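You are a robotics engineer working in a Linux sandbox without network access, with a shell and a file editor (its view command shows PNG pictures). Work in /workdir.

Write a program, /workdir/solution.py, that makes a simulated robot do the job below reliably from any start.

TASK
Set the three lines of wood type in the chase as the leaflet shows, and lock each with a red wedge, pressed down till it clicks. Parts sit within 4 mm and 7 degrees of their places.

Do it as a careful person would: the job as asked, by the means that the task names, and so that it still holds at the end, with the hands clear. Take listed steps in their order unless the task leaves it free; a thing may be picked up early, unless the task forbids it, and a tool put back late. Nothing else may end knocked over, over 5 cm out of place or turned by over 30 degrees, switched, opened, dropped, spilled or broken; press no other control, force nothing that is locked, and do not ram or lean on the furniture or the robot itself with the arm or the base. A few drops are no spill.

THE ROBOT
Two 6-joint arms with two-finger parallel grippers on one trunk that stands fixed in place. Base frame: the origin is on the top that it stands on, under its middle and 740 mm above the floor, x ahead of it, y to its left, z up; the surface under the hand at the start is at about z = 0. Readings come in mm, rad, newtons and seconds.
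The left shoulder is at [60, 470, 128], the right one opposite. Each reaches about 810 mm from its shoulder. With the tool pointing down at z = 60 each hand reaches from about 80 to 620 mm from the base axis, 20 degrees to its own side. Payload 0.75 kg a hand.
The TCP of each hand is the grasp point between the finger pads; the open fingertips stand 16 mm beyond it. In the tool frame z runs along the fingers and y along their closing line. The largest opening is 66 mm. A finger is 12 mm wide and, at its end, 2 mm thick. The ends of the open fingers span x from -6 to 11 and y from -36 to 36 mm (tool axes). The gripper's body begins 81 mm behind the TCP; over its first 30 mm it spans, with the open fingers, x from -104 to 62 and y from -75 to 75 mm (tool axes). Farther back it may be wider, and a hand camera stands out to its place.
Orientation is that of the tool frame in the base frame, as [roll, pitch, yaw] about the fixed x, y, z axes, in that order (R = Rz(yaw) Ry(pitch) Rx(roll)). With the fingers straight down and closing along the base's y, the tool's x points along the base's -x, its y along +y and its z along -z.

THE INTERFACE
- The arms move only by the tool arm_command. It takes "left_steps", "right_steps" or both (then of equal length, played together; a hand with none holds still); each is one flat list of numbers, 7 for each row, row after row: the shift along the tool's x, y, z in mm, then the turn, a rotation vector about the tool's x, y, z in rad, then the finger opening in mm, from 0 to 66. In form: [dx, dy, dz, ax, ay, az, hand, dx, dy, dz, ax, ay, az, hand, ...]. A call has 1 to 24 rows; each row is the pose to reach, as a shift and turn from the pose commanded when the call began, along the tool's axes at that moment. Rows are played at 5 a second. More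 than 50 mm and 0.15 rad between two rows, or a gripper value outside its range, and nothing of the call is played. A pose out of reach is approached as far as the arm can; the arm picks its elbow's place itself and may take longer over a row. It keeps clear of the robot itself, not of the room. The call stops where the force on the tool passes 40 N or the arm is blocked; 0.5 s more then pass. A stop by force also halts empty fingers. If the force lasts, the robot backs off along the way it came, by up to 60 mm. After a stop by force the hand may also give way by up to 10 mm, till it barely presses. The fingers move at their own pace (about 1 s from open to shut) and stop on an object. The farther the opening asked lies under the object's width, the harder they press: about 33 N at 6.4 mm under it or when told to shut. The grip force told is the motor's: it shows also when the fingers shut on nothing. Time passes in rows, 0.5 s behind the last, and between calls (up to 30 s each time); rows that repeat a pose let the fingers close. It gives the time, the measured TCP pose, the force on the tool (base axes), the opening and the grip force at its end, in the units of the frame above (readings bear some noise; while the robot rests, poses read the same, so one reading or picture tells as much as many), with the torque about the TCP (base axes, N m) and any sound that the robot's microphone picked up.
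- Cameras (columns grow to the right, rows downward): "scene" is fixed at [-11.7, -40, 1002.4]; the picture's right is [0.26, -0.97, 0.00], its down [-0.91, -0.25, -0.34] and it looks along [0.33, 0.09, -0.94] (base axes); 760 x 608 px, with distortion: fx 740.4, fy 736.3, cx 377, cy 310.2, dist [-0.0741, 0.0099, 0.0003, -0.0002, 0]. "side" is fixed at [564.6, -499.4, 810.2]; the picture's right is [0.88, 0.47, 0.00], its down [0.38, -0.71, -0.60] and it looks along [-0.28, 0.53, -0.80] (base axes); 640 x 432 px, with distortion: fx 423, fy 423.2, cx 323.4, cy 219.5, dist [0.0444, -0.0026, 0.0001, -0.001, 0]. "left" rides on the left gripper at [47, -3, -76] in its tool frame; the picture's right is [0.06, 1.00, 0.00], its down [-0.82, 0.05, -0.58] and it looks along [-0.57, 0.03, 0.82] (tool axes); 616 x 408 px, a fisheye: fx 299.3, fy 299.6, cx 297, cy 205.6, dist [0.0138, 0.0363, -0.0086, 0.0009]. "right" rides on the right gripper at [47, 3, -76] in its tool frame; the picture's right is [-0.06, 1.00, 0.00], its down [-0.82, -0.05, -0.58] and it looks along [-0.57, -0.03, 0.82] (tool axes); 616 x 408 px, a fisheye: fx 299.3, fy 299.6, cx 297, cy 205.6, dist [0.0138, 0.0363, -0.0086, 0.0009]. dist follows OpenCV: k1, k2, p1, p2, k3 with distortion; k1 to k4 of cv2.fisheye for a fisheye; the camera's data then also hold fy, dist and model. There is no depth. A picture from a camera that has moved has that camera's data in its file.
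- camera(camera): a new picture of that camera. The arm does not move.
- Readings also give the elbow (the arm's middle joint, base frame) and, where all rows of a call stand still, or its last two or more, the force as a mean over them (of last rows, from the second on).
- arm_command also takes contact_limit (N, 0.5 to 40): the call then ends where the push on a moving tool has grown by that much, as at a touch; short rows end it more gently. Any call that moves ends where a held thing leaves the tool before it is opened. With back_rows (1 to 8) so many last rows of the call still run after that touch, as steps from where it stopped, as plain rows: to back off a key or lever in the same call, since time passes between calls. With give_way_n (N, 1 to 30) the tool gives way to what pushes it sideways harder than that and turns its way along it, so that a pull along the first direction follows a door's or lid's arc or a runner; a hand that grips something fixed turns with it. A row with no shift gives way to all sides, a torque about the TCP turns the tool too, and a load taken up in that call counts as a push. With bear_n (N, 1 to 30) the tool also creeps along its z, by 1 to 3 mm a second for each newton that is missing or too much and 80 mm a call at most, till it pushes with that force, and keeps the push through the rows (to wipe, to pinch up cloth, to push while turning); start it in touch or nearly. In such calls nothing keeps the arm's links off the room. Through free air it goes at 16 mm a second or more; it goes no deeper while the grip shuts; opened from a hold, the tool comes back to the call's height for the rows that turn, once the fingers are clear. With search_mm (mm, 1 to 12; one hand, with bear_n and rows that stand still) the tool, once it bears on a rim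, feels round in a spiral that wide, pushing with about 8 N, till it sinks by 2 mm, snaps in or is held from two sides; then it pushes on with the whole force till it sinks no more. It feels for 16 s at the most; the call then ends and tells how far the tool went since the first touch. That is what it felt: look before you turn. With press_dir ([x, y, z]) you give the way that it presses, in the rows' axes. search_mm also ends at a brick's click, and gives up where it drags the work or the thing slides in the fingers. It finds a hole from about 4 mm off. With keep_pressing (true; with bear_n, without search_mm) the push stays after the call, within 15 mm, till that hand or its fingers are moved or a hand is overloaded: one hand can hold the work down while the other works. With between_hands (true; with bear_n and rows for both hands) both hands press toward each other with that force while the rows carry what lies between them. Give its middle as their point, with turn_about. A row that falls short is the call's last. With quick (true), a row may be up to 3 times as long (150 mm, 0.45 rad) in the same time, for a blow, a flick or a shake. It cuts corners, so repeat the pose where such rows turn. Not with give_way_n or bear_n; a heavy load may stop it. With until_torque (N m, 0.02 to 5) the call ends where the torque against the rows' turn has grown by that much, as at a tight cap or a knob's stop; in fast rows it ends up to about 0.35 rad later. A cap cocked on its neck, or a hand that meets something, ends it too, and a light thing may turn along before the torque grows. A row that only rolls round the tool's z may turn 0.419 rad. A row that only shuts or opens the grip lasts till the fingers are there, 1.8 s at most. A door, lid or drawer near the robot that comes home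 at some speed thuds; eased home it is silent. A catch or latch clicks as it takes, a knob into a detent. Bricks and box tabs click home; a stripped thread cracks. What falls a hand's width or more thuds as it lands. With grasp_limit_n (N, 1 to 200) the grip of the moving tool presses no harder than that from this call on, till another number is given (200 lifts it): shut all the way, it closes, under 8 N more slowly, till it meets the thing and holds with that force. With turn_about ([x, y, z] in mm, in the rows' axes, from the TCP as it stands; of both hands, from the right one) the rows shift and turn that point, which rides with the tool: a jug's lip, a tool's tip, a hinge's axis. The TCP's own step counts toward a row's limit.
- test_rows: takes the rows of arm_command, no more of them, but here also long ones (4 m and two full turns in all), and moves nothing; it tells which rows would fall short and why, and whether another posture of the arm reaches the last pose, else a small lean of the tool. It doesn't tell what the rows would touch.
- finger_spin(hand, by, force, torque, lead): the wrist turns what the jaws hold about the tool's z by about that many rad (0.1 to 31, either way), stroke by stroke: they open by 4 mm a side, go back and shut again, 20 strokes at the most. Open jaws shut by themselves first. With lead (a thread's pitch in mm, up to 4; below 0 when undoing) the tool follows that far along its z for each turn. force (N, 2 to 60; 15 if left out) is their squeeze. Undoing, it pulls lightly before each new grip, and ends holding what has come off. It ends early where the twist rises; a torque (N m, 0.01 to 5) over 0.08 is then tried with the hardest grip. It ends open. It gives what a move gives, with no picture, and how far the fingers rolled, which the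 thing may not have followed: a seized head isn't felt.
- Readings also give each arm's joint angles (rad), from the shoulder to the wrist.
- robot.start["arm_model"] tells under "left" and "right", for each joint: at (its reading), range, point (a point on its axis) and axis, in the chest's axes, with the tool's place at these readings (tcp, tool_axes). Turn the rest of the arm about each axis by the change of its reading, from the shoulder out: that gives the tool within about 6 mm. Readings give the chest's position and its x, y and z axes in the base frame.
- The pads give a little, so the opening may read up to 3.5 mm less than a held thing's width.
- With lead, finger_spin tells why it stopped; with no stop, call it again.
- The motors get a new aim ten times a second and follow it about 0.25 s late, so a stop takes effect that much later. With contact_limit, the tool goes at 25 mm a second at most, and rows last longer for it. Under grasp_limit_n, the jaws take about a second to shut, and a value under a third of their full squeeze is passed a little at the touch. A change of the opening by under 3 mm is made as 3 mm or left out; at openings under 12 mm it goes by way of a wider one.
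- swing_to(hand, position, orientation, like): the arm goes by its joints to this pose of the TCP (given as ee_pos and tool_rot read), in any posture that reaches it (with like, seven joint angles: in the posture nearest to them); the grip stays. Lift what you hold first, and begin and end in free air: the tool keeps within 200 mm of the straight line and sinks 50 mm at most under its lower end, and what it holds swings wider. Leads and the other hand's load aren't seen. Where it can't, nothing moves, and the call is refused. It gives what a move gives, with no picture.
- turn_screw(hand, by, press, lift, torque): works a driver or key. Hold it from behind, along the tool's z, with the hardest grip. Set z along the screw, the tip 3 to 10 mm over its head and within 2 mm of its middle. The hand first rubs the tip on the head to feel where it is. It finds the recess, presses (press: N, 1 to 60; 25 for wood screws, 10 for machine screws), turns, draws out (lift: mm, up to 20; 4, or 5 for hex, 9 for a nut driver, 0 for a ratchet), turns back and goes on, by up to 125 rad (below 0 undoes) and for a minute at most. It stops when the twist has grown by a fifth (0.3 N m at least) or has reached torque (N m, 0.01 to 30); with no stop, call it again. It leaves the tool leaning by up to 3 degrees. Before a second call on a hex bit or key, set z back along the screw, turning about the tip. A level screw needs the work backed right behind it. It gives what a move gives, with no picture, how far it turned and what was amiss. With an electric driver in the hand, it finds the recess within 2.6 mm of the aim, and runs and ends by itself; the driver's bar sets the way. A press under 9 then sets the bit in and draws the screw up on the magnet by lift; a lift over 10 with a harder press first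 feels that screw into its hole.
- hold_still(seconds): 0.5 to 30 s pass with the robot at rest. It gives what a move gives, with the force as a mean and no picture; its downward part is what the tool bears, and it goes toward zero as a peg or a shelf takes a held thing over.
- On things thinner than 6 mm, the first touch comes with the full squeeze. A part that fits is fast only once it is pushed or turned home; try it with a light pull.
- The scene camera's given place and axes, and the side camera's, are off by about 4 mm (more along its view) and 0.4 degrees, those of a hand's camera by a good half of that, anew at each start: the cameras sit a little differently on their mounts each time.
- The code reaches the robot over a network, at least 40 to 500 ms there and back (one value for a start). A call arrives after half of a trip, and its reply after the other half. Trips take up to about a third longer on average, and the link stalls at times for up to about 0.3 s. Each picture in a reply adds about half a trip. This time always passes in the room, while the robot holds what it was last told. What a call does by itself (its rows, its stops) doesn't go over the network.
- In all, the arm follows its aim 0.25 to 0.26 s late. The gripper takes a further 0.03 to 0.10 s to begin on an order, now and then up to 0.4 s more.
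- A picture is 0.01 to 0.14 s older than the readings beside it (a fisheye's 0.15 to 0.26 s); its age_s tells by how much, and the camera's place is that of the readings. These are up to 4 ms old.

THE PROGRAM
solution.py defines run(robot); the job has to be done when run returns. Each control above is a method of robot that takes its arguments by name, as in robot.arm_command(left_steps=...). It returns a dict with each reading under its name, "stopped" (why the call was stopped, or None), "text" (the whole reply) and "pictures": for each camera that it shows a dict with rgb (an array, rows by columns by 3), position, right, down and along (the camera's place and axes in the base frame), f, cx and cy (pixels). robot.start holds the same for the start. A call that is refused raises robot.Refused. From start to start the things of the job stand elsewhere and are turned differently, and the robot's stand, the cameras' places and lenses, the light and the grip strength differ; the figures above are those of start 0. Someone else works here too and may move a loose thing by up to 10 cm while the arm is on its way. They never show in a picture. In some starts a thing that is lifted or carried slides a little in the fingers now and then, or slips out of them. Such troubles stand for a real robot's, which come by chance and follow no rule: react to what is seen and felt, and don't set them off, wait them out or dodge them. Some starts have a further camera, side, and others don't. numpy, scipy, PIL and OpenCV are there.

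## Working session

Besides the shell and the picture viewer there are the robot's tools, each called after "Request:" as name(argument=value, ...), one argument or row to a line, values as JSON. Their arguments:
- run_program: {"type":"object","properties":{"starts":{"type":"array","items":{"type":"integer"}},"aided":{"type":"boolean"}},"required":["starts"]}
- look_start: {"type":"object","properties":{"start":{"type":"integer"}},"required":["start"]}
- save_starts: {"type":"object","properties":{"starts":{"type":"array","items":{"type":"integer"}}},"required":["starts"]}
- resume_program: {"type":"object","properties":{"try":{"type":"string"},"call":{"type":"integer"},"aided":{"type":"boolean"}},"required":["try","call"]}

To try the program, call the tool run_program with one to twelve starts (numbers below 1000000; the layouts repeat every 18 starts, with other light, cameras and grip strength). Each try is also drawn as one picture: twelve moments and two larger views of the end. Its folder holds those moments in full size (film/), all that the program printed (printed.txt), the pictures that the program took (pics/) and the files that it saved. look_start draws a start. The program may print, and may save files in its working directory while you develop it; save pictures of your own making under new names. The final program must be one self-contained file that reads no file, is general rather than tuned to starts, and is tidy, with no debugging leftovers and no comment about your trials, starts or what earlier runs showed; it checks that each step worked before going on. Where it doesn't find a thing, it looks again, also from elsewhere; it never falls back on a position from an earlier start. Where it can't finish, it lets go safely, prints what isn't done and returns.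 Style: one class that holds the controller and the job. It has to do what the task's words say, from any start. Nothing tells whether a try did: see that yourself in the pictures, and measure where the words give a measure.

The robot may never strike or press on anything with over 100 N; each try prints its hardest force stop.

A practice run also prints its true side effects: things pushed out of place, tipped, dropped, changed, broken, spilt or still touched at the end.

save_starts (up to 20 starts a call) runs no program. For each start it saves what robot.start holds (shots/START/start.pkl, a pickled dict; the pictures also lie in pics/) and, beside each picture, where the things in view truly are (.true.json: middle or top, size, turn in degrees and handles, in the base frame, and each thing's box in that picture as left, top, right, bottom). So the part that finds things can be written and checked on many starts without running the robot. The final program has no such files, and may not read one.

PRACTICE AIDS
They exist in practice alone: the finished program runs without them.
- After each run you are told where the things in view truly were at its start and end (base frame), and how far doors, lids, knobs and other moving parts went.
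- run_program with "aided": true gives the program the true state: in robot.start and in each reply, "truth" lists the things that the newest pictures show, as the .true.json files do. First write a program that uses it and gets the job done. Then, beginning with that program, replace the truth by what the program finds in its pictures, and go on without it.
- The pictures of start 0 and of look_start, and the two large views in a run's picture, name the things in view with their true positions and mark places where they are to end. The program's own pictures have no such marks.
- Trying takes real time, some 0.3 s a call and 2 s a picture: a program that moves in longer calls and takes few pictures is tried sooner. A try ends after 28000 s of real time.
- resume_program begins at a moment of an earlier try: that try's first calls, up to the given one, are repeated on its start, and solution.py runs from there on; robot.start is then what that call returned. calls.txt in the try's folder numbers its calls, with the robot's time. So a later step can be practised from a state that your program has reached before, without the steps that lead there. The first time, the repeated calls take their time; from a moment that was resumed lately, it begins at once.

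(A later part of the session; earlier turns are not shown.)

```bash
        return apply(goal, (0, 0, TIP + 6)) - apply(self.place(arm.tool), (0, 0, TIP + 6))

    def correct(self, arm, goal, sideways=0.7, height=1.5):
        """Moves again and again till the tool is that near to the goal."""
        for _ in range(4):
            error = self.tip_error(arm, goal)
            if norm(error[:2]) < sideways and abs(error[Z]) < height:
                return
            self.move(arm, goal)

    def lowest(self, arm, tool):
        """The height of the lowest point of the fingertips and what they hold."""
        tips = apply(tool, np.r_[TIP_CORNERS + (0, 35, 0), TIP_CORNERS - (0, 35, 0)])[:, Z].min()
        return min(tips, underside(arm.held.kind, tool @ self.between(arm.tool, arm.held))) if arm.held else tips

    def travel(self, arm, goal, opening=None):
        """Goes up, across in joint space by the clearest of several arcs, and down to the goal."""
        for other in self.arms:
            if other is not arm and not other.parked and not arm.parking:
                self.park(other)
        start, joints = self.place(arm.tool), self.solver(arm)
        above = [raised(tool, max(SKYLINE + 28 - self.lowest(arm, tool), 8)) for tool in (start, goal)]
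        ends = [joints(tool, 0.3) for tool in above]
        shares = np.linspace(0, 1, int(abs(ends[1] - ends[0]).max() / 0.12) + 5)
        shares = (shares + (1 - np.cos(np.pi * shares)) / 2)[:, None] / 2
        before, after = self.place(arm.stand), self.between(arm.links, arm.tool)

        def arc(bow):
            return ends[0] + shares * (ends[1] - ends[0]) + np.sin(np.pi * shares) * (0, bow[0], bow[1], 0, 0, 0)

        def risk(bow):
            tools = [before @ forward(q + joint_errors(q) @ self.state[arm.links.index]) @ after for q in arc(bow)]
            return 10 * norm(bow) + sum(max(room_depth(tool) + 15, 0) + 3 * max(SKYLINE + 22 - self.lowest(arm, tool), 0)
                                        for tool in tools[1:-1])

        bow = min(((0, 0), (-0.05, 0), (-0.12, 0.05), (-0.25, 0.15), (-0.25, 0.3), (-0.45, 0.4), (0, -0.1)), key=risk)
        rise = self.straight(arm, (start, above[0]), 14)
        if opening is not None and opening != arm.opening and self.lowest(arm, start) < SKYLINE + 3:
            self.drive(arm, rise)
            rise = []
        arm.opening = arm.opening if opening is None else opening
        self.drive(arm, rise + list(arc(bow)[1:]) + self.straight(arm, (above[1], goal), 7))

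    def park(self, arm):
        arm.parking = True
        self.travel(arm, shift(200, 430 * arm.side, 250) @ spin(Y, np.pi), None if arm.held else WIDE)
        arm.parked, arm.parking = True, False

    def set_fingers(self, arm, opening):
        arm.opening = opening
        for _ in range(3):
            self.command(arm, [[0] * 6 + [opening]] * 2)
            if opening <= self.SQUEEZE or arm.width > opening - 1.5:
                return
        raise RuntimeError(f"the {arm.name} fingers did not open")

    def relax(self, arm):
        """Takes the push off the arm, so that it stays where it is when the fingers open."""
        q = arm.links.q
        sag, band = friction(q)
        aim = q + sag + np.clip(arm.aim - q - sag, -0.7 * band, 0.7 * band)
        step = twist_of(inv(forward(arm.aim)) @ forward(aim))
        count, arm.aim = int(max(norm(step[:3]) / 20, norm(step[3:]) / 0.1)) + 1, aim
        self.command(arm, [np.r_[step * (i + 1) / count, arm.opening] for i in range(count)])

    # ------------------------------------------------------------------------------------ planning

    @staticmethod
    def effort(joints, tool, rise=0):
        """How awkward a pose of the tool is; infinite where it, or the pose that far above it, is out of reach."""
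        margins = np.array([np.minimum(q - JOINT_LOW, JOINT_HIGH - q) for q in (joints(tool), joints(raised(tool, rise)))])
        if margins.min() < 0:
            return np.inf
        lean = np.arccos(np.clip(-tool[Z, Z], -1, 1))
        return (4 * lean ** 2 + 0.5 * np.square(np.maximum(1 - margins.min(0) / 0.25, 0)).sum()
                + 0.2 * max(room_depth(tool) + 6, 0))

    def view_from(self, arm, point, distance, yaws=np.arange(12) * np.pi / 6, slant=0.2):
        """Brings a hand's camera to that distance from a point. Tells whether the arm can do so."""
        ahead = arm.camera.base[:3, 3] + distance * np.array([-np.sin(slant), 0, np.cos(slant)])
        joints = self.solver(arm)
        tools = [flat(*point, yaw) @ spin(Y, np.pi + lean) @ shift(*-ahead)
                 for yaw in yaws for lean in (0, -0.25, 0.25, -0.5)]
        costs = [self.effort(joints, tool) + 0.3 * abs(joints(tool) - arm.links.q).max()
                 if self.lowest(arm, tool) > SKYLINE + 10 else np.inf for tool in tools]
        if min(costs) > 6:
            return False
        self.travel(arm, tools[int(np.argmin(costs))], WIDE)
        return True

    def obstacles(self, part):
        """Points along the top edges of the other parts and of the chase."""
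        square = np.array([(x, y, 0) for x in np.linspace(-1, 1, 7) for y in np.linspace(-1, 1, 7)])
        clouds = [apply(self.place(self.chase), square * (*OUTER, 0) + (0, 0, WALL))]
        for other in self.parts:
            if other is not part:
                frame = self.place(other)
                upright = flat(*frame[:2, 3], apply(frame, corners_of(other.kind))[:, Z].max() - 1.5, heading(frame))
                clouds.append(apply(upright, square * (abs(inv(upright)[:3, :3] @ frame[:3, :3]) @ size_of(other.kind) / 2)))
        return np.concatenate(clouds)

    @staticmethod
    def fit_fingers(tool, obstacles):
        """The opening at which the hand best keeps clear of the obstacles, and how far it still intrudes."""
        points = apply(inv(tool), obstacles)
        depths = {opening: max(hand_depth(points, opening).max() + 1.5, 0) for opening in (42, 39, 36)}
        opening = min(depths, key=lambda opening: depths[opening] - 0.25 * opening)
        return opening, depths[opening]

    def floor_at(self, kind, frame):
        """How low the fingertips may go beside a part."""
        return WALL + 2.4 if self.is_in_chase(frame[:3, 3]) else underside(kind, frame) + 3

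    def grips(self, kind, start, goal):
        """Poses of the tool on a part, closing along its y axis, that suit both where it is and where it goes."""
        rolls = [np.arctan2(-frame[Z, X], frame[Z, Z]) for frame in (start, goal)]
        turn = (rolls[1] - rolls[0] + np.pi) % (2 * np.pi) - np.pi
        if abs(turn) > 2:
            return
        leans = np.radians((-5, 0, 5)) - turn / 2 if abs(turn) > 1 else np.radians((0, -10, 10, -20, 20, -30, 30))
        floors = [self.floor_at(kind, frame) for frame in (start, goal)]
        centre, depth = (0, 0, 4), 6
        if kind == "wedge":
            centre, depth = ((-1.5, 0, 5), 4) if floors[1] > WALL else ((0, 0, 1), 4)
        for lean, flip in itertools.product(leans, (0, np.pi)):
            grip = shift(*centre) @ spin(Y, -lean - rolls[0]) @ spin(Z, flip) @ spin(Y, np.pi) @ shift(-PAD, 0, depth - TIP)
            back = max((floor - apply(frame @ grip, TIP_CORNERS)[:, Z].min()) / -(frame @ grip)[Z, Z]
                       for frame, floor in zip((start, goal), floors))
            yield grip @ shift(0, 0, -max(back, 0))

    def best_carry(self, kind, start, goal, solvers, obstacles):
        """The easiest way to take a part from start to goal in one grip, or None."""
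        best = None
        for grip in self.grips(kind, start, goal):
            for arm, joints in zip(self.arms, solvers):
                cost = self.effort(joints, start @ grip, 36)
                cost += self.effort(joints, goal @ grip, 38) if cost < np.inf else 0
                if cost < (best.cost if best else np.inf):
                    cost += 0.3 * sum(self.fit_fingers(frame @ grip, obstacles)[1] for frame in (start, goal))
                    if best is None or cost < best.cost:
                        best = Record(cost=cost + 2.5, arm=arm, grip=grip, goal=goal)
        return best

    def plan(self, part, slot):
        """The first carry of the easiest route to a slot, straight or by way of a free spot, or None."""
        kind, start = part.kind, self.place(part)
        solvers, obstacles = [self.solver(arm) for arm in self.arms], self.obstacles(part)

        def onward(frame, targets):
            carries = [(self.best_carry(kind, frame, goal, solvers, obstacles), rest) for goal, rest in targets]
            carries = [Record(**vars(carry), total=carry.cost + rest) for carry, rest in carries if carry]
            return min(carries, key=lambda carry: carry.total, default=None)

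        goal = self.place(self.chase) @ slot.frame
        goals = [(goal, 0), (goal @ spin(Z, np.pi), 0)] if kind in ("flower", "wedge") else [(goal, 0)]
        direct = onward(start, goals) if start[Z, Z] > 0.7 else None
        if direct and direct.total < 5.5:
            return Record(**vars(direct), slot=slot)
        upright, lying = [], []
        for spot, yaw in itertools.product(self.free_spots(part), np.arange(8) * np.pi / 4):
            frame = resting(kind, flat(*spot, yaw), spot[Z])
            carry = onward(frame, goals)
            upright += [(frame, carry.total)] if carry else []
        if start[Z, Z] < 0.7:
            for (frame, rest), side in itertools.product(upright, (-1, 1)):
                rolled = resting(kind, frame @ spin(Y, side * np.pi / 2), underside(kind, frame))
                if start[Z, Z] < -0.7 or rolled[Z, X] * start[Z, X] > 0:
                    carry = onward(rolled, [(frame, rest)])
                    lying += [(rolled, carry.total)] if carry else []
        relay = onward(start, upright + lying)
        if direct and (relay is None or direct.total < relay.total):
            return Record(**vars(direct), slot=slot)
        return relay and Record(**vars(relay), slot=None)

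    def map_free_spots(self, view, camera):
        """Notes the places where the picture shows bare table or bare board."""
        grid = raster(400, 640, 0.25) + (280, 0, BOARD / 2)
        pixels = project(view, inv(self.place(camera)), grid)
        colours = np.log(sample(cv2.GaussianBlur(view.image, (0, 0), 2), pixels) + 10)
        tint = colours[..., 0] - colours[..., 2]
        disc = cv2.getStructuringElement(cv2.MORPH_ELLIPSE, (17, 17))
        bare = ((cv2.morphologyEx(tint, cv2.MORPH_GRADIENT, disc) < 0.2)
                & (cv2.morphologyEx(colours[..., 1], cv2.MORPH_GRADIENT, disc) < 0.4)
                & (cv2.dilate(is_blind(view, pixels).astype(np.uint8), disc) == 0))
        green = colours[..., 1] > colours[..., 0] + 0.1
        self.spots = [np.r_[point[:2], 0] for point in grid[bare & green]]

    def free_spots(self, part):
        """A few well spread spots clear of everything but that part, those in reach of both arms first."""
        others = np.array([self.place(other)[:2, 3] for other in self.parts if other is not part] + [(0, 0)])
        chosen = []
        for spot in sorted(self.spots, key=lambda spot: np.hypot(spot[X] - 60, abs(spot[Y]) + 470) - 0.3 * spot[X]):
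            if (len(chosen) < 6 and all(norm(spot - other) > 50 for other in chosen) and norm(spot) > 125
                    and norm(others - spot[:2], axis=1).min() > 60 and not self.is_in_chase(spot, 42)):
                chosen.append(spot)
        return chosen

    # ------------------------------------------------------------------------------------ handling

    def pick(self, arm, part, grip):
        """Looks at a part from just above, takes it, and lifts it."""
        for attempt in range(4):
            goal = self.place(part) @ grip
            hover = raised(goal, SKYLINE + 12 - self.lowest(arm, goal))
            if self.effort(self.solver(arm), goal, 30) == np.inf:
                raise RuntimeError(f"the {part.kind} is out of reach")
            opening = self.fit_fingers(goal, self.obstacles(part))[0]
            if attempt == 0:
                self.travel(arm, hover, opening)
            else:
                arm.opening = opening
                self.move(arm, hover)
            self.loosen(part, 2 * self.LOOSE)
            self.confirm(arm, part, self.look(arm))
            goal = self.place(part) @ grip
            if norm(self.tip_error(arm, goal)[:2]) < 4 and abs(twist_of(inv(goal) @ self.place(arm.tool))[5]) < 0.12:
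                break
        else:
            raise RuntimeError(f"the hand did not come over the {part.kind}")
        self.move(arm, raised(goal, 14), raised(goal, 1))
        if self.tip_error(arm, goal)[Z] < -6:
            raise RuntimeError(f"a finger met something beside the {part.kind}")
        self.correct(arm, goal, 1.8, 1.2)
        self.set_fingers(arm, self.SQUEEZE)
        if not -5 < arm.width - size_of(part.kind)[Y] < 1.5:
            self.set_fingers(arm, opening)
            self.loosen(part, 5 * self.LOOSE)
            raise RuntimeError(f"the fingers missed the {part.kind}")
        held = self.between(arm.tool, part)
        square = Rotation.align_vectors([(0, np.sign(held[Y, Y]), 0)], [held[:3, Y]])[0].as_matrix()
        self.restart(part, arm.tool, self.place(arm.tool) @ pose(square @ held[:3, :3], held[:3, 3] * (1, 0, 1)),
                     self.IN_HAND)
        arm.held = part

    def confirm(self, arm, part, view):
        """Makes sure that a close picture shows the part, and that it is what it was taken for."""
        good = part.sighted
        if good and part.kind != "wedge":
            face = self.between(arm.camera, part) @ shift(0, 0, FACE)
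            kind, read = self.read_block(view, face) or (None, face)
            good = kind == part.kind and (kind == "flower" or read[:3, X] @ face[:3, X] > 0.8)
        if not good:
            self.forget(part)
            self.find_blocks(view, arm.camera)
            raise RuntimeError(f"the {part.kind} is not where it was")

    def tool_for(self, arm, frame):
        """The pose of the tool that brings what it holds to that pose."""
        return frame @ self.between(arm.held, arm.tool)

    def look_in_hand(self, arm, doubt):
        self.cov[arm.held.index, arm.held.index] += np.square(doubt * self.IN_HAND)
        self.look(arm)

    def let_go(self, arm, parent, level, sigma):
        """Opens the fingers, rises, and looks at how the part has come to rest."""
        part = arm.held
        self.relax(arm)
        frame, arm.held = self.place(part), None
        self.restart(part, parent, resting(part.kind, frame, level), sigma)
        part.levelled, part.outlines = False, []
        self.set_fingers(arm, 38)
        tool = self.place(arm.tool)
        self.move(arm, raised(tool, SKYLINE + 12 - self.lowest(arm, tool)))
        self.look(arm)

    def put_down(self, arm, goal):
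        """Stands the held part on a free spot."""
        part, level = arm.held, underside(arm.held.kind, goal)
        self.travel(arm, self.tool_for(arm, raised(goal, SKYLINE + 8 - level)))
        self.look_in_hand(arm, 1)
        self.move(arm, self.tool_for(arm, raised(goal, 5)))
        self.move(arm, self.tool_for(arm, raised(goal, -2.5)), step=3, touching=True)
        self.let_go(arm, None, level, (2, 2, 0.3, 0.01, 0.01, 0.05))
        if not part.sighted:
            self.forget(part)
            raise RuntimeError(f"the {part.kind} did not stay where it was put")

    def free_end(self, slot):
        """Where along its channel the type set before a slot ends."""
        if slot.before is None:
            return HALF_LENGTH
        return self.between(self.chase, slot.before.part)[X, 3] - size_of(slot.before.kind)[X] / 2

    def insert(self, arm, slot, goal):
        """Lowers the held part into its channel a little short of the slot, and slides it home."""
        part, wedge = arm.held, slot.kind == "wedge"
        turned = spin(Z, 0 if goal[:3, X] @ self.place(self.chase)[:3, X] > 0 else np.pi)

        def tool_at(back, height):
            return self.tool_for(arm, self.place(self.chase) @ shift(-back, 0, height) @ slot.frame @ turned)

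        def short():
            if wedge:
                return slot.frame[X, 3] - (self.free_end(slot) - HALF_LENGTH) / 2
            return max(slot.frame[X, 3] + size_of(slot.kind)[X] / 2 - self.free_end(slot), 0) + 3.5

        self.travel(arm, tool_at(short(), SKYLINE + 4))
        self.loosen(self.chase, 0.3 * self.LOOSE)
        self.look_in_hand(arm, 1)
        if not self.chase.sighted:
            self.loosen(self.chase, 10 * self.LOOSE)
            self.look(arm, find_chase=True)
        self.correct(arm, tool_at(short(), SKYLINE - 2), 2, 8)
        ready = SKYLINE - 2 if wedge else WALL - FLOOR + 4
        self.move(arm, tool_at(short(), ready))
        self.look_in_hand(arm, 0.2)
        self.correct(arm, tool_at(short(), ready))
        self.move(arm, tool_at(short(), 8 if wedge else 0.5), step=3.5, touching=True)
        if not wedge:
            self.move(arm, tool_at(-1.5, -0.5), step=2, touching=True)
        slot.part = part
        self.loosen(self.chase, self.LOOSE)
        for other in self.slots:
            if other.line == slot.line and other.part and other is not slot:
                self.loosen(other.part, np.array([0.7, 0.2, 0, 0, 0, 0.01]))
        level = max(underside(part.kind, self.place(part)), FLOOR) if wedge else FLOOR
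        self.let_go(arm, self.chase, level, (2, 1, 1.5, 0.02, 0.02, 0.03))

    def sits_well(self, slot):
        """Whether the last picture shows a slot's part in its place."""
        offset = inv(slot.frame) @ self.between(self.chase, slot.part)
        if slot.kind in ("flower", "wedge") and offset[X, X] < 0:
            offset = offset @ spin(Z, np.pi)
        return slot.part.sighted and (abs(twist_of(offset)) < (2.5, 2, 2.5, 0.1, 0.1, 0.1)).all()

    # ------------------------------------------------------------------------------------ the job

    def find_chase(self):
        """Looks for the chase with each fixed camera in turn."""
        for name, camera in list(self.fixed_cameras.items()) * 2:
            view = make_view(self.robot.camera(camera=name)["pictures"][name])
            plane = inv(self.place(camera)) @ shift(300, 0, 8)
            score, frame = search_chase(view, plane, 180, np.arange(90) * np.pi / 45)
            if score > 0.6:
                self.chase = self.add_body(raised(self.place(camera) @ frame, -8), (6, 6, 0, 0, 0, 0.05), kind="chase")
                self.observe(view, camera)
                self.map_free_spots(view, camera)
                return
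        raise RuntimeError("the chase was not found")

    def calibrate(self, arm):
        """Looks at the chase in several postures, which shows the errors of the arm's readings."""
        middle = self.place(self.chase)[:3, 3]
        ahead = np.arctan2(*(middle - arm.stand.base[:3, 3])[[Y, X]])
        good = 0
        for distance, turn in ((230, 0), (190, 0.9), (170, 2.2), (170, -0.9), (170, -2.2), (220, 1.5), (220, -1.5)):
            if good < 5 and self.view_from(arm, middle, distance, ahead + turn + np.array([-0.3, 0, 0.3]), 0.27):
                self.look(arm, find_chase=good < 3)
                good += self.chase.sighted
        if good < 2:
            raise RuntimeError(f"the {arm.name} camera does not find the chase")
        arm.calibrated = True

    def survey(self, arm, offset=0, yaws=np.array([0, -0.4, 0.4])):
        """Looks over the table on an arm's side."""
        rows = np.arange(190, 540, 80) + offset
        for x, y in [(x, 140) for x in rows] + [(x, 370) for x in rows[::-1]]:
            if self.view_from(arm, (x, (y + offset) * arm.side, SKYLINE), 230, yaws):
                self.look(arm)

    def loose(self, kind):
        return [part for part in self.parts if part.kind == kind and part.parent is None]

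    def nearest_arm(self, point):
        return min(self.arms, key=lambda arm: norm(point - arm.stand.base[:3, 3]))

    def search(self, kind):
        """Looks for a part where things were lost, and then all over the table."""
        while self.lost_at and not self.loose(kind):
            point = np.r_[self.lost_at.pop()[:2], SKYLINE]
            for x, y in ((0, 0), (70, 0), (-70, 0), (0, 80), (0, -80)):
                arm = self.nearest_arm(point + (x, y, 0))
                if not self.loose(kind) and self.view_from(arm, point + (x, y, 0), 220):
                    self.look(arm)
        for offset, arm in itertools.product((-40, 20), self.arms):
            if not self.loose(kind):
                self.survey(arm, offset, -arm.side * np.array([1.6, 1.2, 0.8]) if offset < 0 else np.array([0, -0.4, 0.4]))

    def inspect(self, wedge):
        """Looks at a wedge from its ends and sides till it is plain which way up it is."""
        wedge.outlines, wedge.tracked = [], False
        for turn in (0.5, 0, 1.5, 1, 0.25, 1.25):
            frame = self.place(wedge)
            arm, yaw = self.nearest_arm(frame[:3, 3]), heading(frame) + turn * np.pi
            if not self.view_from(arm, frame[:3, 3], 165, yaw + np.array([0, -0.25, 0.25]), 0.55):
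                continue
            self.look(arm)
            if not any(part is wedge for part in self.parts):
                break
            if wedge.outlines:
                fits = fit_wedge(wedge.outlines, frame[:3, 3], heading(frame))
                best = fits[0][1]
                rival = next((misfit for misfit, other in fits if other[:3, Z] @ best[:3, Z] < 0.5), np.inf)
                self.restart(wedge, None, best, np.array([2, 2, 2, 0.01, 0.01, 0.01]))
                self.loosen(wedge, 2 * self.LOOSE)
                if len(wedge.outlines) > 1 and rival > 1.6 * fits[0][0]:
                    wedge.tracked = True
                    return
        self.forget(wedge)
        raise RuntimeError("a wedge could not be made out")

    def advance(self, slot):
        """Carries a part one step nearer to sitting in a slot."""
        if slot.part is None and not self.loose(slot.kind):
            self.search(slot.kind)
        parts = [slot.part] if slot.part else self.loose(slot.kind)
        if not parts:
            raise RuntimeError(f"no {slot.kind} was found")
        if slot.kind == "wedge" and not slot.part:
            goal = (self.place(self.chase) @ slot.frame)[:3, 3]
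            parts = [min(parts, key=lambda part: (not part.tracked, part.seen < 2, norm(self.place(part)[:3, 3] - goal)))]
            if not parts[0].tracked:
                self.inspect(parts[0])
        plans = [(self.plan(part, slot), part) for part in parts]
        plan, part = min(plans, key=lambda pair: pair[0].total if pair[0] else np.inf)
        if plan is None:
            raise RuntimeError(f"no arm can take the {slot.kind} to its place")
        self.pick(plan.arm, part, plan.grip)
        slot.part = None
        if plan.slot is None:
            self.put_down(plan.arm, plan.goal)
        else:
            self.insert(plan.arm, slot, plan.goal)
            if slot.kind == "wedge":
                self.press(plan.arm, slot)
            slot.done = self.sits_well(slot)

    def press(self, arm, slot):
        """Presses a wedge down with the shut fingers."""
        wedge = slot.part
        frame = self.place(wedge)
        top = flat(*apply(frame, (0, 0, WEDGE[Z] / 2)), heading(self.place(self.chase)))
        joints = self.solver(arm)
        goal = min((top @ spin(Y, lean) @ spin(Z, flip) @ spin(Y, np.pi) @ shift(-PAD, 0, -TIP)
                    for lean in (0, -0.15, 0.15, -0.3, 0.3) for flip in (0, np.pi)),
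                   key=lambda tool: self.effort(joints, tool, 15) + abs(joints(tool) - arm.links.q).max())
        self.set_fingers(arm, 12)
        self.move(arm, raised(goal, 5))
        self.correct(arm, raised(goal, 3), 1.2, 2)
        for depth in (5, 10, 15, 20, 30, 40):
            self.move(arm, raised(goal, -depth), step=4, touching=True)
        self.move(arm, raised(goal, 15))
        self.set_fingers(arm, 42)
        self.loosen(wedge, np.array([1, 0.3, 4, 0.02, 0.05, 0.02]))
        self.look(arm)

    def fill(self, slot):
        trouble = "it did not come to sit in its place"
        for _ in range(8):
            try:
                self.advance(slot)
            except RuntimeError as error:
                trouble = error
                self.recover()
            if slot.done:
                return
        raise RuntimeError(f"the {slot.kind} of line {slot.line} could not be set: {trouble}")

    def recover(self):
        pass

    def run(self):
        for arm in self.arms:
            arm.calibrated = False
            arm.parking = False
        try:
            for arm in self.arms:
                self.park(arm)
            self.find_chase()
            for arm in self.arms:
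                self.look(arm)
                self.calibrate(arm)
                self.survey(arm)
            for slot in self.slots:
                self.fill(slot)
        except (RuntimeError, self.robot.Refused) as error:
            print("Stopped:", error)
        for arm in self.arms:
            if not arm.parked:
                self.park(arm)
        for slot in self.slots:
            if not slot.done:
                print(f"Not done: the {slot.kind} of line {slot.line}.")


def run(robot):
    Typesetter(robot).run()
E
cat > parts/z_dev.py <<'E'


# ================================ development wrapper ================================
import pickle as _pk, time as _tm, traceback as _tb
np.set_printoptions(precision=1, suppress=True, linewidth=220)
DEV = Record(log=[], truth=None, t=0, n=0, job=None, stop_after=99, verbose=True, snaps=[])
class _Rec:
    def __init__(s, robot):
        s.r = robot; s.start = robot.start; s.Refused = robot.Refused; s.keep('start', {}, robot.start)
    def keep(s, name, k, r):
        c = dict(r); c['pictures'] = {n: {a: b for a, b in p.items() if a != 'rgb'} for n, p in (r.get('pictures') or {}).items()}
        DEV.log.append((name, k, c)); DEV.n = len(DEV.log) - 1
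        if r.get('truth'): DEV.truth = r['truth']
        DEV.t = r.get('time', DEV.t)
        if name == 'arm_command':
            DEV.last = r
            extra = [l for l in r['text'].split('\n') if not l.startswith(('left_', 'right_', 'time', 'chest', 'left joints', 'right joints'))]
            if r['stopped'] or extra: say('   !!', r['stopped'], extra)
    def __getattr__(s, name):
        def f(**k):
            r = getattr(s.r, name)(**k); s.keep(name, k, r); return r
        return f
def say(*a):
    print('[%d %.0fs]' % (DEV.n, DEV.t), *a)
def _deg(t): return np.r_[t[:3], np.degrees(t[3:])]
def _wrap(name, before=None, after=None):
    f = getattr(Typesetter, name)
    def g(self, *a, **k):
        if before: before(self, *a, **k)
        try: r = f(self, *a, **k)
        except RuntimeError as e:
            if not getattr(e, 'told', 0): say('   XX', name, e); e.told = 1
            raise
        if after: after(self, r, *a, **k)
        return r
    setattr(Typesetter, name, g)
def _truth(job):
    if not DEV.truth: return
    ch = [t for t in DEV.truth if 'chase' in t['name']]
    if not ch: return
    G = flat(*ch[0]['centre'][:2], 0, np.radians(ch[0]['yaw'])) @ inv(job.place(job.chase)); out = []
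    for p in job.parts:
        F = G @ job.place(p); ts = [t for t in DEV.truth if (' %s ' % p.kind.lower()) in ' ' + t['name'] and norm(F[:3, 3] - t['centre']) < 25]
        out.append('%s%s%s' % (p.kind, (np.r_[F[:3, 3] - ts[0]['centre'], (np.degrees(heading(F)) - ts[0]['yaw'] + 90) % 180 - 90]) if ts else '@' + str(F[:3, 3].round()), '%d%s' % (p.seen, 'L' * p.levelled)))
    say('map', ' '.join(out))
def _after_move(self, r, arm, *goals, **k):
    if DEV.verbose: say('    move', 'T' * k.get('touching', 0), 'err', -self.tip_error(arm, goals[-1]), 'F', np.array(DEV.last[arm.name + '_ft_force']), 'w', arm.width)
def _before_look(self, arm, **k):
    DEV.pre = (self.place(arm.tool), self.between(arm.tool, self.chase), self.between(arm.tool, arm.held) if arm.held else None)
def _after_look(self, view, arm, **k):
    if not DEV.verbose: return
    d = _deg(twist_of(DEV.pre[1] @ self.between(self.chase, arm.tool)))
    say('    look', arm.name[0], 'chase' * self.chase.sighted, ''.join(p.kind[0] for p in self.parts if p.sighted), 'miss:' + ''.join(p.kind[0] for p in self.parts if getattr(p, 'expected', 0) and not p.sighted), 'dtool', d,
        ('hand', _deg(twist_of(inv(DEV.pre[2]) @ self.between(arm.tool, arm.held)))) if arm.held else '')
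def _after_insert(self, r, arm, slot, goal):
    o = inv(slot.frame) @ self.between(self.chase, slot.part)
    if o[0, 0] < 0: o = o @ spin(Z, np.pi)
    say('  placed', slot.kind, _deg(twist_of(o)), slot.part.sighted, 'chase', self.place(self.chase)[:2, 3], round(np.degrees(heading(self.place(self.chase))), 1))
def _before_fill(self, slot):
    if sum(s.done for s in self.slots) >= DEV.stop_after: raise RuntimeError('dev stop')
    say('FILL', slot.line, slot.kind)
def _lean(F): return round(np.degrees(np.arccos(min(1, -F[2, 2]))))
_wrap('move', after=_after_move); _wrap('look', _before_look, _after_look); _wrap('insert', after=_after_insert)
_wrap('fill', _before_fill); _wrap('advance'); _wrap('survey', after=lambda s, r, *a, **k: _truth(s))
_wrap('travel', after=lambda s, r, arm, goal, *a: DEV.verbose and say('    travel', arm.name[0], goal[:3, 3].round(), 'err', -s.tip_error(arm, goal)))
_wrap('pick', lambda s, arm, part, grip: say('  pick', arm.name, part.kind, s.place(part)[:3, 3].round(), 'up %.1f' % s.place(part)[2, 2], 'lean', _lean(s.place(part) @ grip)),
      lambda s, r, arm, part, grip: say('  held w', arm.width, _deg(twist_of(inv(grip) @ s.between(part, arm.tool)))))
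_wrap('put_down', lambda s, arm, goal: say('  put_down', goal[:3, 3].round(), 'up %.1f' % goal[2, 2], 'lean', _lean(s.tool_for(arm, goal))))
_wrap('search', lambda s, kind: say('  search', kind))
_wrap('forget', lambda s, p: p.seen > 1 and say('   forget', p.kind, s.place(p)[:3, 3].round()))
_wrap('inspect', after=lambda s, r, w: say('  inspected', s.place(w)[:3, 3], 'z', s.place(w)[:3, 2], len(w.outlines)))
_wrap('calibrate', after=lambda s, r, arm: say('calibrated', arm.name, 'fingers', arm.finger_looks, 'mount', s.state[arm.camera.index][:3], 'off', s.state[arm.links.index][:6] * 1e3))
def run(robot):
    t0 = _tm.process_time()
    try:
        DEV.job = Typesetter(_Rec(robot)); DEV.job.run()
    except Exception:
        print(_tb.format_exc())
    if DEV.job and DEV.job.chase: _truth(DEV.job)
    say('END done', sum(s.done for s in DEV.job.slots), 'cpu %.0f' % (_tm.process_time() - t0))
    if not getattr(robot, 'replay', 0): _pk.dump(DEV.log, open('log.pkl', 'wb'))
E
cat > mk.sh <<'E'
#!/bin/sh
# usage: mk.sh [extra python line]
cd /workdir; cat parts/a_head.py parts/b_class.py > src.py; cat src.py parts/z_dev.py > solution.py; echo "$1" >> solution.py; python3 -m py_compile solution.py
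E
chmod +x mk.sh
cat > replay.py <<'E'
"""python3 replay.py RUN [own] : replays a logged run through solution.py (own: the run's own copy)"""
import sys, pickle, glob, cv2, numpy as np, importlib.util
class Done(BaseException): pass
class Fake:
    replay=1
    class Refused(Exception): pass
    def __init__(s,run,until=None):
        s.dir=glob.glob(f'/workdir/runs/{run}*')[0]; s.L=pickle.load(open(s.dir+'/log.pkl','rb')); s.i=0; s.start=s.get(0); s.until=until
    def get(s,i):
        r=dict(s.L[i][2]); r['pictures']={n:dict(p,rgb=cv2.imread(f'{s.dir}/pics/{i:03d}_{n}.png')[...,::-1].copy()) for n,p in r['pictures'].items()}
        return r
    def __getattr__(s,name):
        def f(**k):
            s.i+=1
            if s.i>=len(s.L) or (s.until and s.i>s.until): raise Done('end')
            if s.L[s.i][0]!=name or set(k)!=set(s.L[s.i][1]): raise Done(f'diverged at {s.i}: {name} vs {s.L[s.i][0]}')
            return s.get(s.i)
        return f
def load(path):
    sp=importlib.util.spec_from_file_location('sol',path); m=importlib.util.module_from_spec(sp); sp.loader.exec_module(m); return m
def play(run,until=None,own=True,quiet=True,prep=None):
    f=Fake(run,until); m=load(f.dir+'/solution.py' if own else '/workdir/solution.py')
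    if quiet: m.say=lambda *a:None
    if prep: prep(m)
    try: m.run(f)
    except Done as e: print(e)
    return m,m.DEV.job,f
if __name__=='__main__':
    play(sys.argv[1],own=len(sys.argv)>2,quiet=False)
E
./mk.sh "DEV.stop_after=2"
cat > fake.py <<'E'
# crude kinematic stand-in to catch plain bugs before a real run: ideal arm, pictures from the start
import pickle,sys,numpy as np
from replay import load
m=load('/workdir/solution.py'); from scipy.spatial.transform import Rotation as R
S=pickle.load(open('shots/3/start.pkl','rb'))
class F:
    replay=1; start=S
    class Refused(Exception): pass
    def __init__(s): s.C={h:m.Typesetter.read_pose(S,h) for h in('left','right')}; s.M={h:np.linalg.inv(s.C[h])@m.make_view(S['pictures'][h]).stated for h in s.C}; s.w={'left':66,'right':66}
    def arm_command(s,**k):
        for h in s.C:
            if h+'_steps' in k: r=np.reshape(k[h+'_steps'],(-1,7)); s.C[h]=s.C[h]@m.nudge(r[-1,:6]); s.w[h]=r[-1,6]
        o={'stopped':None,'text':'time','time':0}
        for h in s.C: o.update({h+'_ee_pos':s.C[h][:3,3],h+'_tool_rot':R.from_matrix(s.C[h][:3,:3]).as_euler('xyz'),h+'_gripper_width':s.w[h],h+'_ft_force':[0,0,0]})
        return o
    def camera(s,camera):
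        p=dict(S['pictures'][camera])
        if camera in s.C: T=s.C[camera]@s.M[camera]; p.update(position=T[:3,3],right=T[:3,0],down=T[:3,1],along=T[:3,2])
        return {'pictures':{camera:p}}
m.run(F())
E
python3 fake.py 2>&1 | tail -30
```

```text
[13 0s]     look r   miss: dtool [-1.7  0.6  0.7  0.2  0.5 -0.5] 
[14 0s]     travel r [398. -64.  89.] err [-1.4  1.7  4.1]
[15 0s]     look r   miss: dtool [ 0.   0.7 -0.   0.6  1.   0.8] 
[17 0s]     travel r [407. -68. 137.] err [ 2.8 -1.5 28.9]
[18 0s]     look r   miss: dtool [-1.1  0.5 -0.8 -0.2 -0.7 -0.1] 
[20 0s]     travel r [388. -60. 137.] err [-4.5  3.   3.2]
[21 0s]     look r   miss: dtool [-0.1  0.8  0.3  0.1  0.1  0.1] 
[21 0s]    XX calibrate the right camera does not find the chase
Stopped: the right camera does not find the chase
[22 0s]     travel r [ 200. -430.  250.] err [ 2.  -0.3 -4.6]
Not done: the T of line 1.
Not done: the E of line 1.
Not done: the A of line 1.
Not done: the R of line 1.
Not done: the leaf of line 1.
Not done: the flower of line 2.
Not done: the G of line 2.
Not done: the L of line 2.
Not done: the U of line 2.
Not done: the E of line 2.
Not done: the C of line 3.
Not done: the R of line 3.
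Not done: the E of line 3.
Not done: the A of line 3.
Not done: the T of line 3.
Not done: the E of line 3.
Not done: the wedge of line 1.
Not done: the wedge of line 2.
Not done: the wedge of line 3.
[22 0s] END done 0 cpu 1
```

Request:
run_program(
  starts=[3],
  aided=true,
)

```text
start 3: the program ran to its end; ended at 303 s after 151 calls; force stops 0; side effects: none; picture: runs/006_start3/film.png
truly, at the start (base frame, mm): type chase middle [393.0, -68.0, 7.0], turned -86.0 degrees; letter t block middle [434.0, -298.0, 18.0], turned -97.0 degrees; letter e block middle [437.0, 279.0, 18.0], turned -90.0 degrees; letter a block middle [410.0, -252.0, 18.0], turned 8.0 degrees; letter r block middle [392.0, 275.0, 18.0], turned 137.0 degrees; leaf ornament middle [288.0, 279.0, 18.0], turned -5.0 degrees; flower ornament middle [289.0, -269.0, 18.0], turned -56.0 degrees; letter g block middle [461.0, 229.0, 18.0], turned 132.0 degrees; letter l block middle [301.0, 229.0, 18.0], turned -119.0 degrees; letter u block middle [307.0, -424.0, 18.0], turned 30.0 degrees; letter e block middle [404.0, -462.0, 12.0], turned 92.0 degrees; letter c block middle [347.0, -354.0, 18.0], turned -83.0 degrees; letter r block middle [425.0, -354.0, 18.0], turned 178.0 degrees; letter e block middle [337.0, 100.0, 18.0], turned -153.0 degrees; letter a block middle [283.0, 172.0, 18.0], turned -82.0 degrees; letter t block middle [455.0, 182.0, 18.0], turned 99.0 degrees
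truly, at the end (base frame, mm): type chase middle [393.0, -68.0, 7.0], turned -86.0 degrees; letter t block middle [446.0, -129.0, 17.0], turned -87.0 degrees; letter e block middle [437.0, 279.0, 18.0], turned -90.0 degrees; letter a block middle [410.0, -252.0, 18.0], turned 8.0 degrees; letter r block middle [392.0, 275.0, 18.0], turned 137.0 degrees; leaf ornament middle [288.0, 279.0, 18.0], turned -5.0 degrees; flower ornament middle [289.0, -269.0, 18.0], turned -56.0 degrees; letter g block middle [461.0, 229.0, 18.0], turned 132.0 degrees; letter l block middle [301.0, 229.0, 18.0], turned -119.0 degrees; letter u block middle [307.0, -424.0, 18.0], turned 30.0 degrees; letter e block middle [404.0, -462.0, 12.0], turned 92.0 degrees; letter c block middle [347.0, -354.0, 18.0], turned -83.0 degrees; letter r block middle [425.0, -354.0, 18.0], turned 178.0 degrees; letter e block middle [337.0, 100.0, 18.0], turned -153.0 degrees; letter a block middle [283.0, 172.0, 18.0], turned -82.0 degrees; letter t block middle [455.0, 182.0, 18.0], turned 99.0 degrees
 272s]     travel r [ 366. -411.   60.] err [0.9 0.7 0.2]
[133 272s]     look r  EU miss: dtool [-2.9  0.6  1.8  0.3  0.8  0. ] 
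[134 274s]     move  err [-0.5  0.5 -0.2] F [ 1.  -0.1  3.4] w 42.0
[135 276s]   held w 29.0 [-0.6  0.  -0.2 -0.  -0.2 -0. ]
[136 281s]     travel r [ 446. -105.   69.] err [ 2.1 -2.3 -3.9]
[137 281s]     look r chase  miss:T dtool [ 1.2 -0.9 -0.9 -0.3 -0.3  0.1] ('hand', array([ 0., -0., -0.,  0., -0., -0.]))
[138 282s]     move  err [-0.  -1.2  1.2] F [ 1.3 -0.7  1.7] w 28.7
[139 284s]     move  err [-0.5  0.5 -0.7] F [1.7 0.4 2.6] w 28.7
[140 284s]     look r chase  miss:T dtool [-0.7  0.1  0.1 -0.  -0.   0.1] ('hand', array([ 0., -0., -0., -0.,  0.,  0.]))
[141 286s]     move  err [-1.6 -0.8 -1.8] F [4.  3.4 0.5] w 28.7
[142 287s]     move  err [ 2.6 -0.1  1.9] F [ 1.1 -0.5 -1.1] w 28.7
[143 288s]     move  err [-0.5  0.7 -0.5] F [4.6 3.1 0.7] w 28.7
[144 289s]     move  err [ 0.4 -0.5  0.6] F [-6.7 -3.5 -0.2] w 28.7
[145 291s]     move T err [0.2 1.5 3.5] F [-0.1 -1.3  7.9] w 28.7
[146 293s]     move T err [-0.1  4.5  4.1] F [6.6 5.5 0.8] w 28.7
[149 297s]     move  err [-0.5 -0.3 -3.5] F [-1.   0.7 -4.1] w 37.8
[150 297s]     look r chase E miss:T dtool [-0.4 -0.2  0.1 -0.  -0.   0. ] 
[150 297s]   placed E [-2.3  0.5  1.2  1.7  3.2  0.2] True chase [393.7 -65.6] -86.1
Stopped: dev stop
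[151 303s]     travel r [ 200. -430.  250.] err [ 2.  -1.2 -2.1]
Not done: the A of line 1.
Not done: the R of line 1.
Not done: the leaf of line 1.
Not done: the flower of line 2.
Not done: the G of line 2.
Not done: the L of line 2.
Not done: the U of line 2.
Not done: the E of line 2.
Not done: the C of line 3.
Not done: the R of line 3.
Not done: the E of line 3.
Not done: the A of line 3.
Not done: the T of line 3.
Not done: the E of line 3.
Not done: the wedge of line 1.
Not done: the wedge of line 2.
Not done: the wedge of line 3.
[151 303s] map flower[ 1.6  1.2 -0.6  0.4]4L P@[ 362. -239.   17.]3L wedge@[ 458. -226.   10.]13 A[ 0.8  0.6 -0.6  0.5]4L T[-0.2  2.2 -0.3  0.8]8 E[ 2.6  1.2 -0.5  0. ]3L E[ 2.6  1.2 -0.5  0.1]2L R[ 1.5  1.6 -0.5  0.3]3L E@[ 445. -104.   17.]5 U[ 2.2  1.6 -0.6  0.3]3L C[ 1.8  1.3 -0.4  0.4]3L E[0.8 2.1 1.9 0. ]1 wedge@[292. 108.  10.]3 leaf[ 0.2 -2.2 -0.5 -0.3]4L A[-0.5 -1.9 -0.6  0.3]3L E[-0.6 -1.4 -0.6 -0.9]3L wedge@[382. 169.  12.]5 R[-1.6 -2.4 -0.6 -0.3]4L L[-0.6 -2.3 -0.4 -0.3]4L F@[358. 219.  18.]2L G[-2.  -2.  -0.4  1.8]3L E[-1.3 -2.6 -0.5  0.6]3L T[-1.6 -1.6 -0.5 -0.5]3L
[151 303s] END done 2 cpu 40
```

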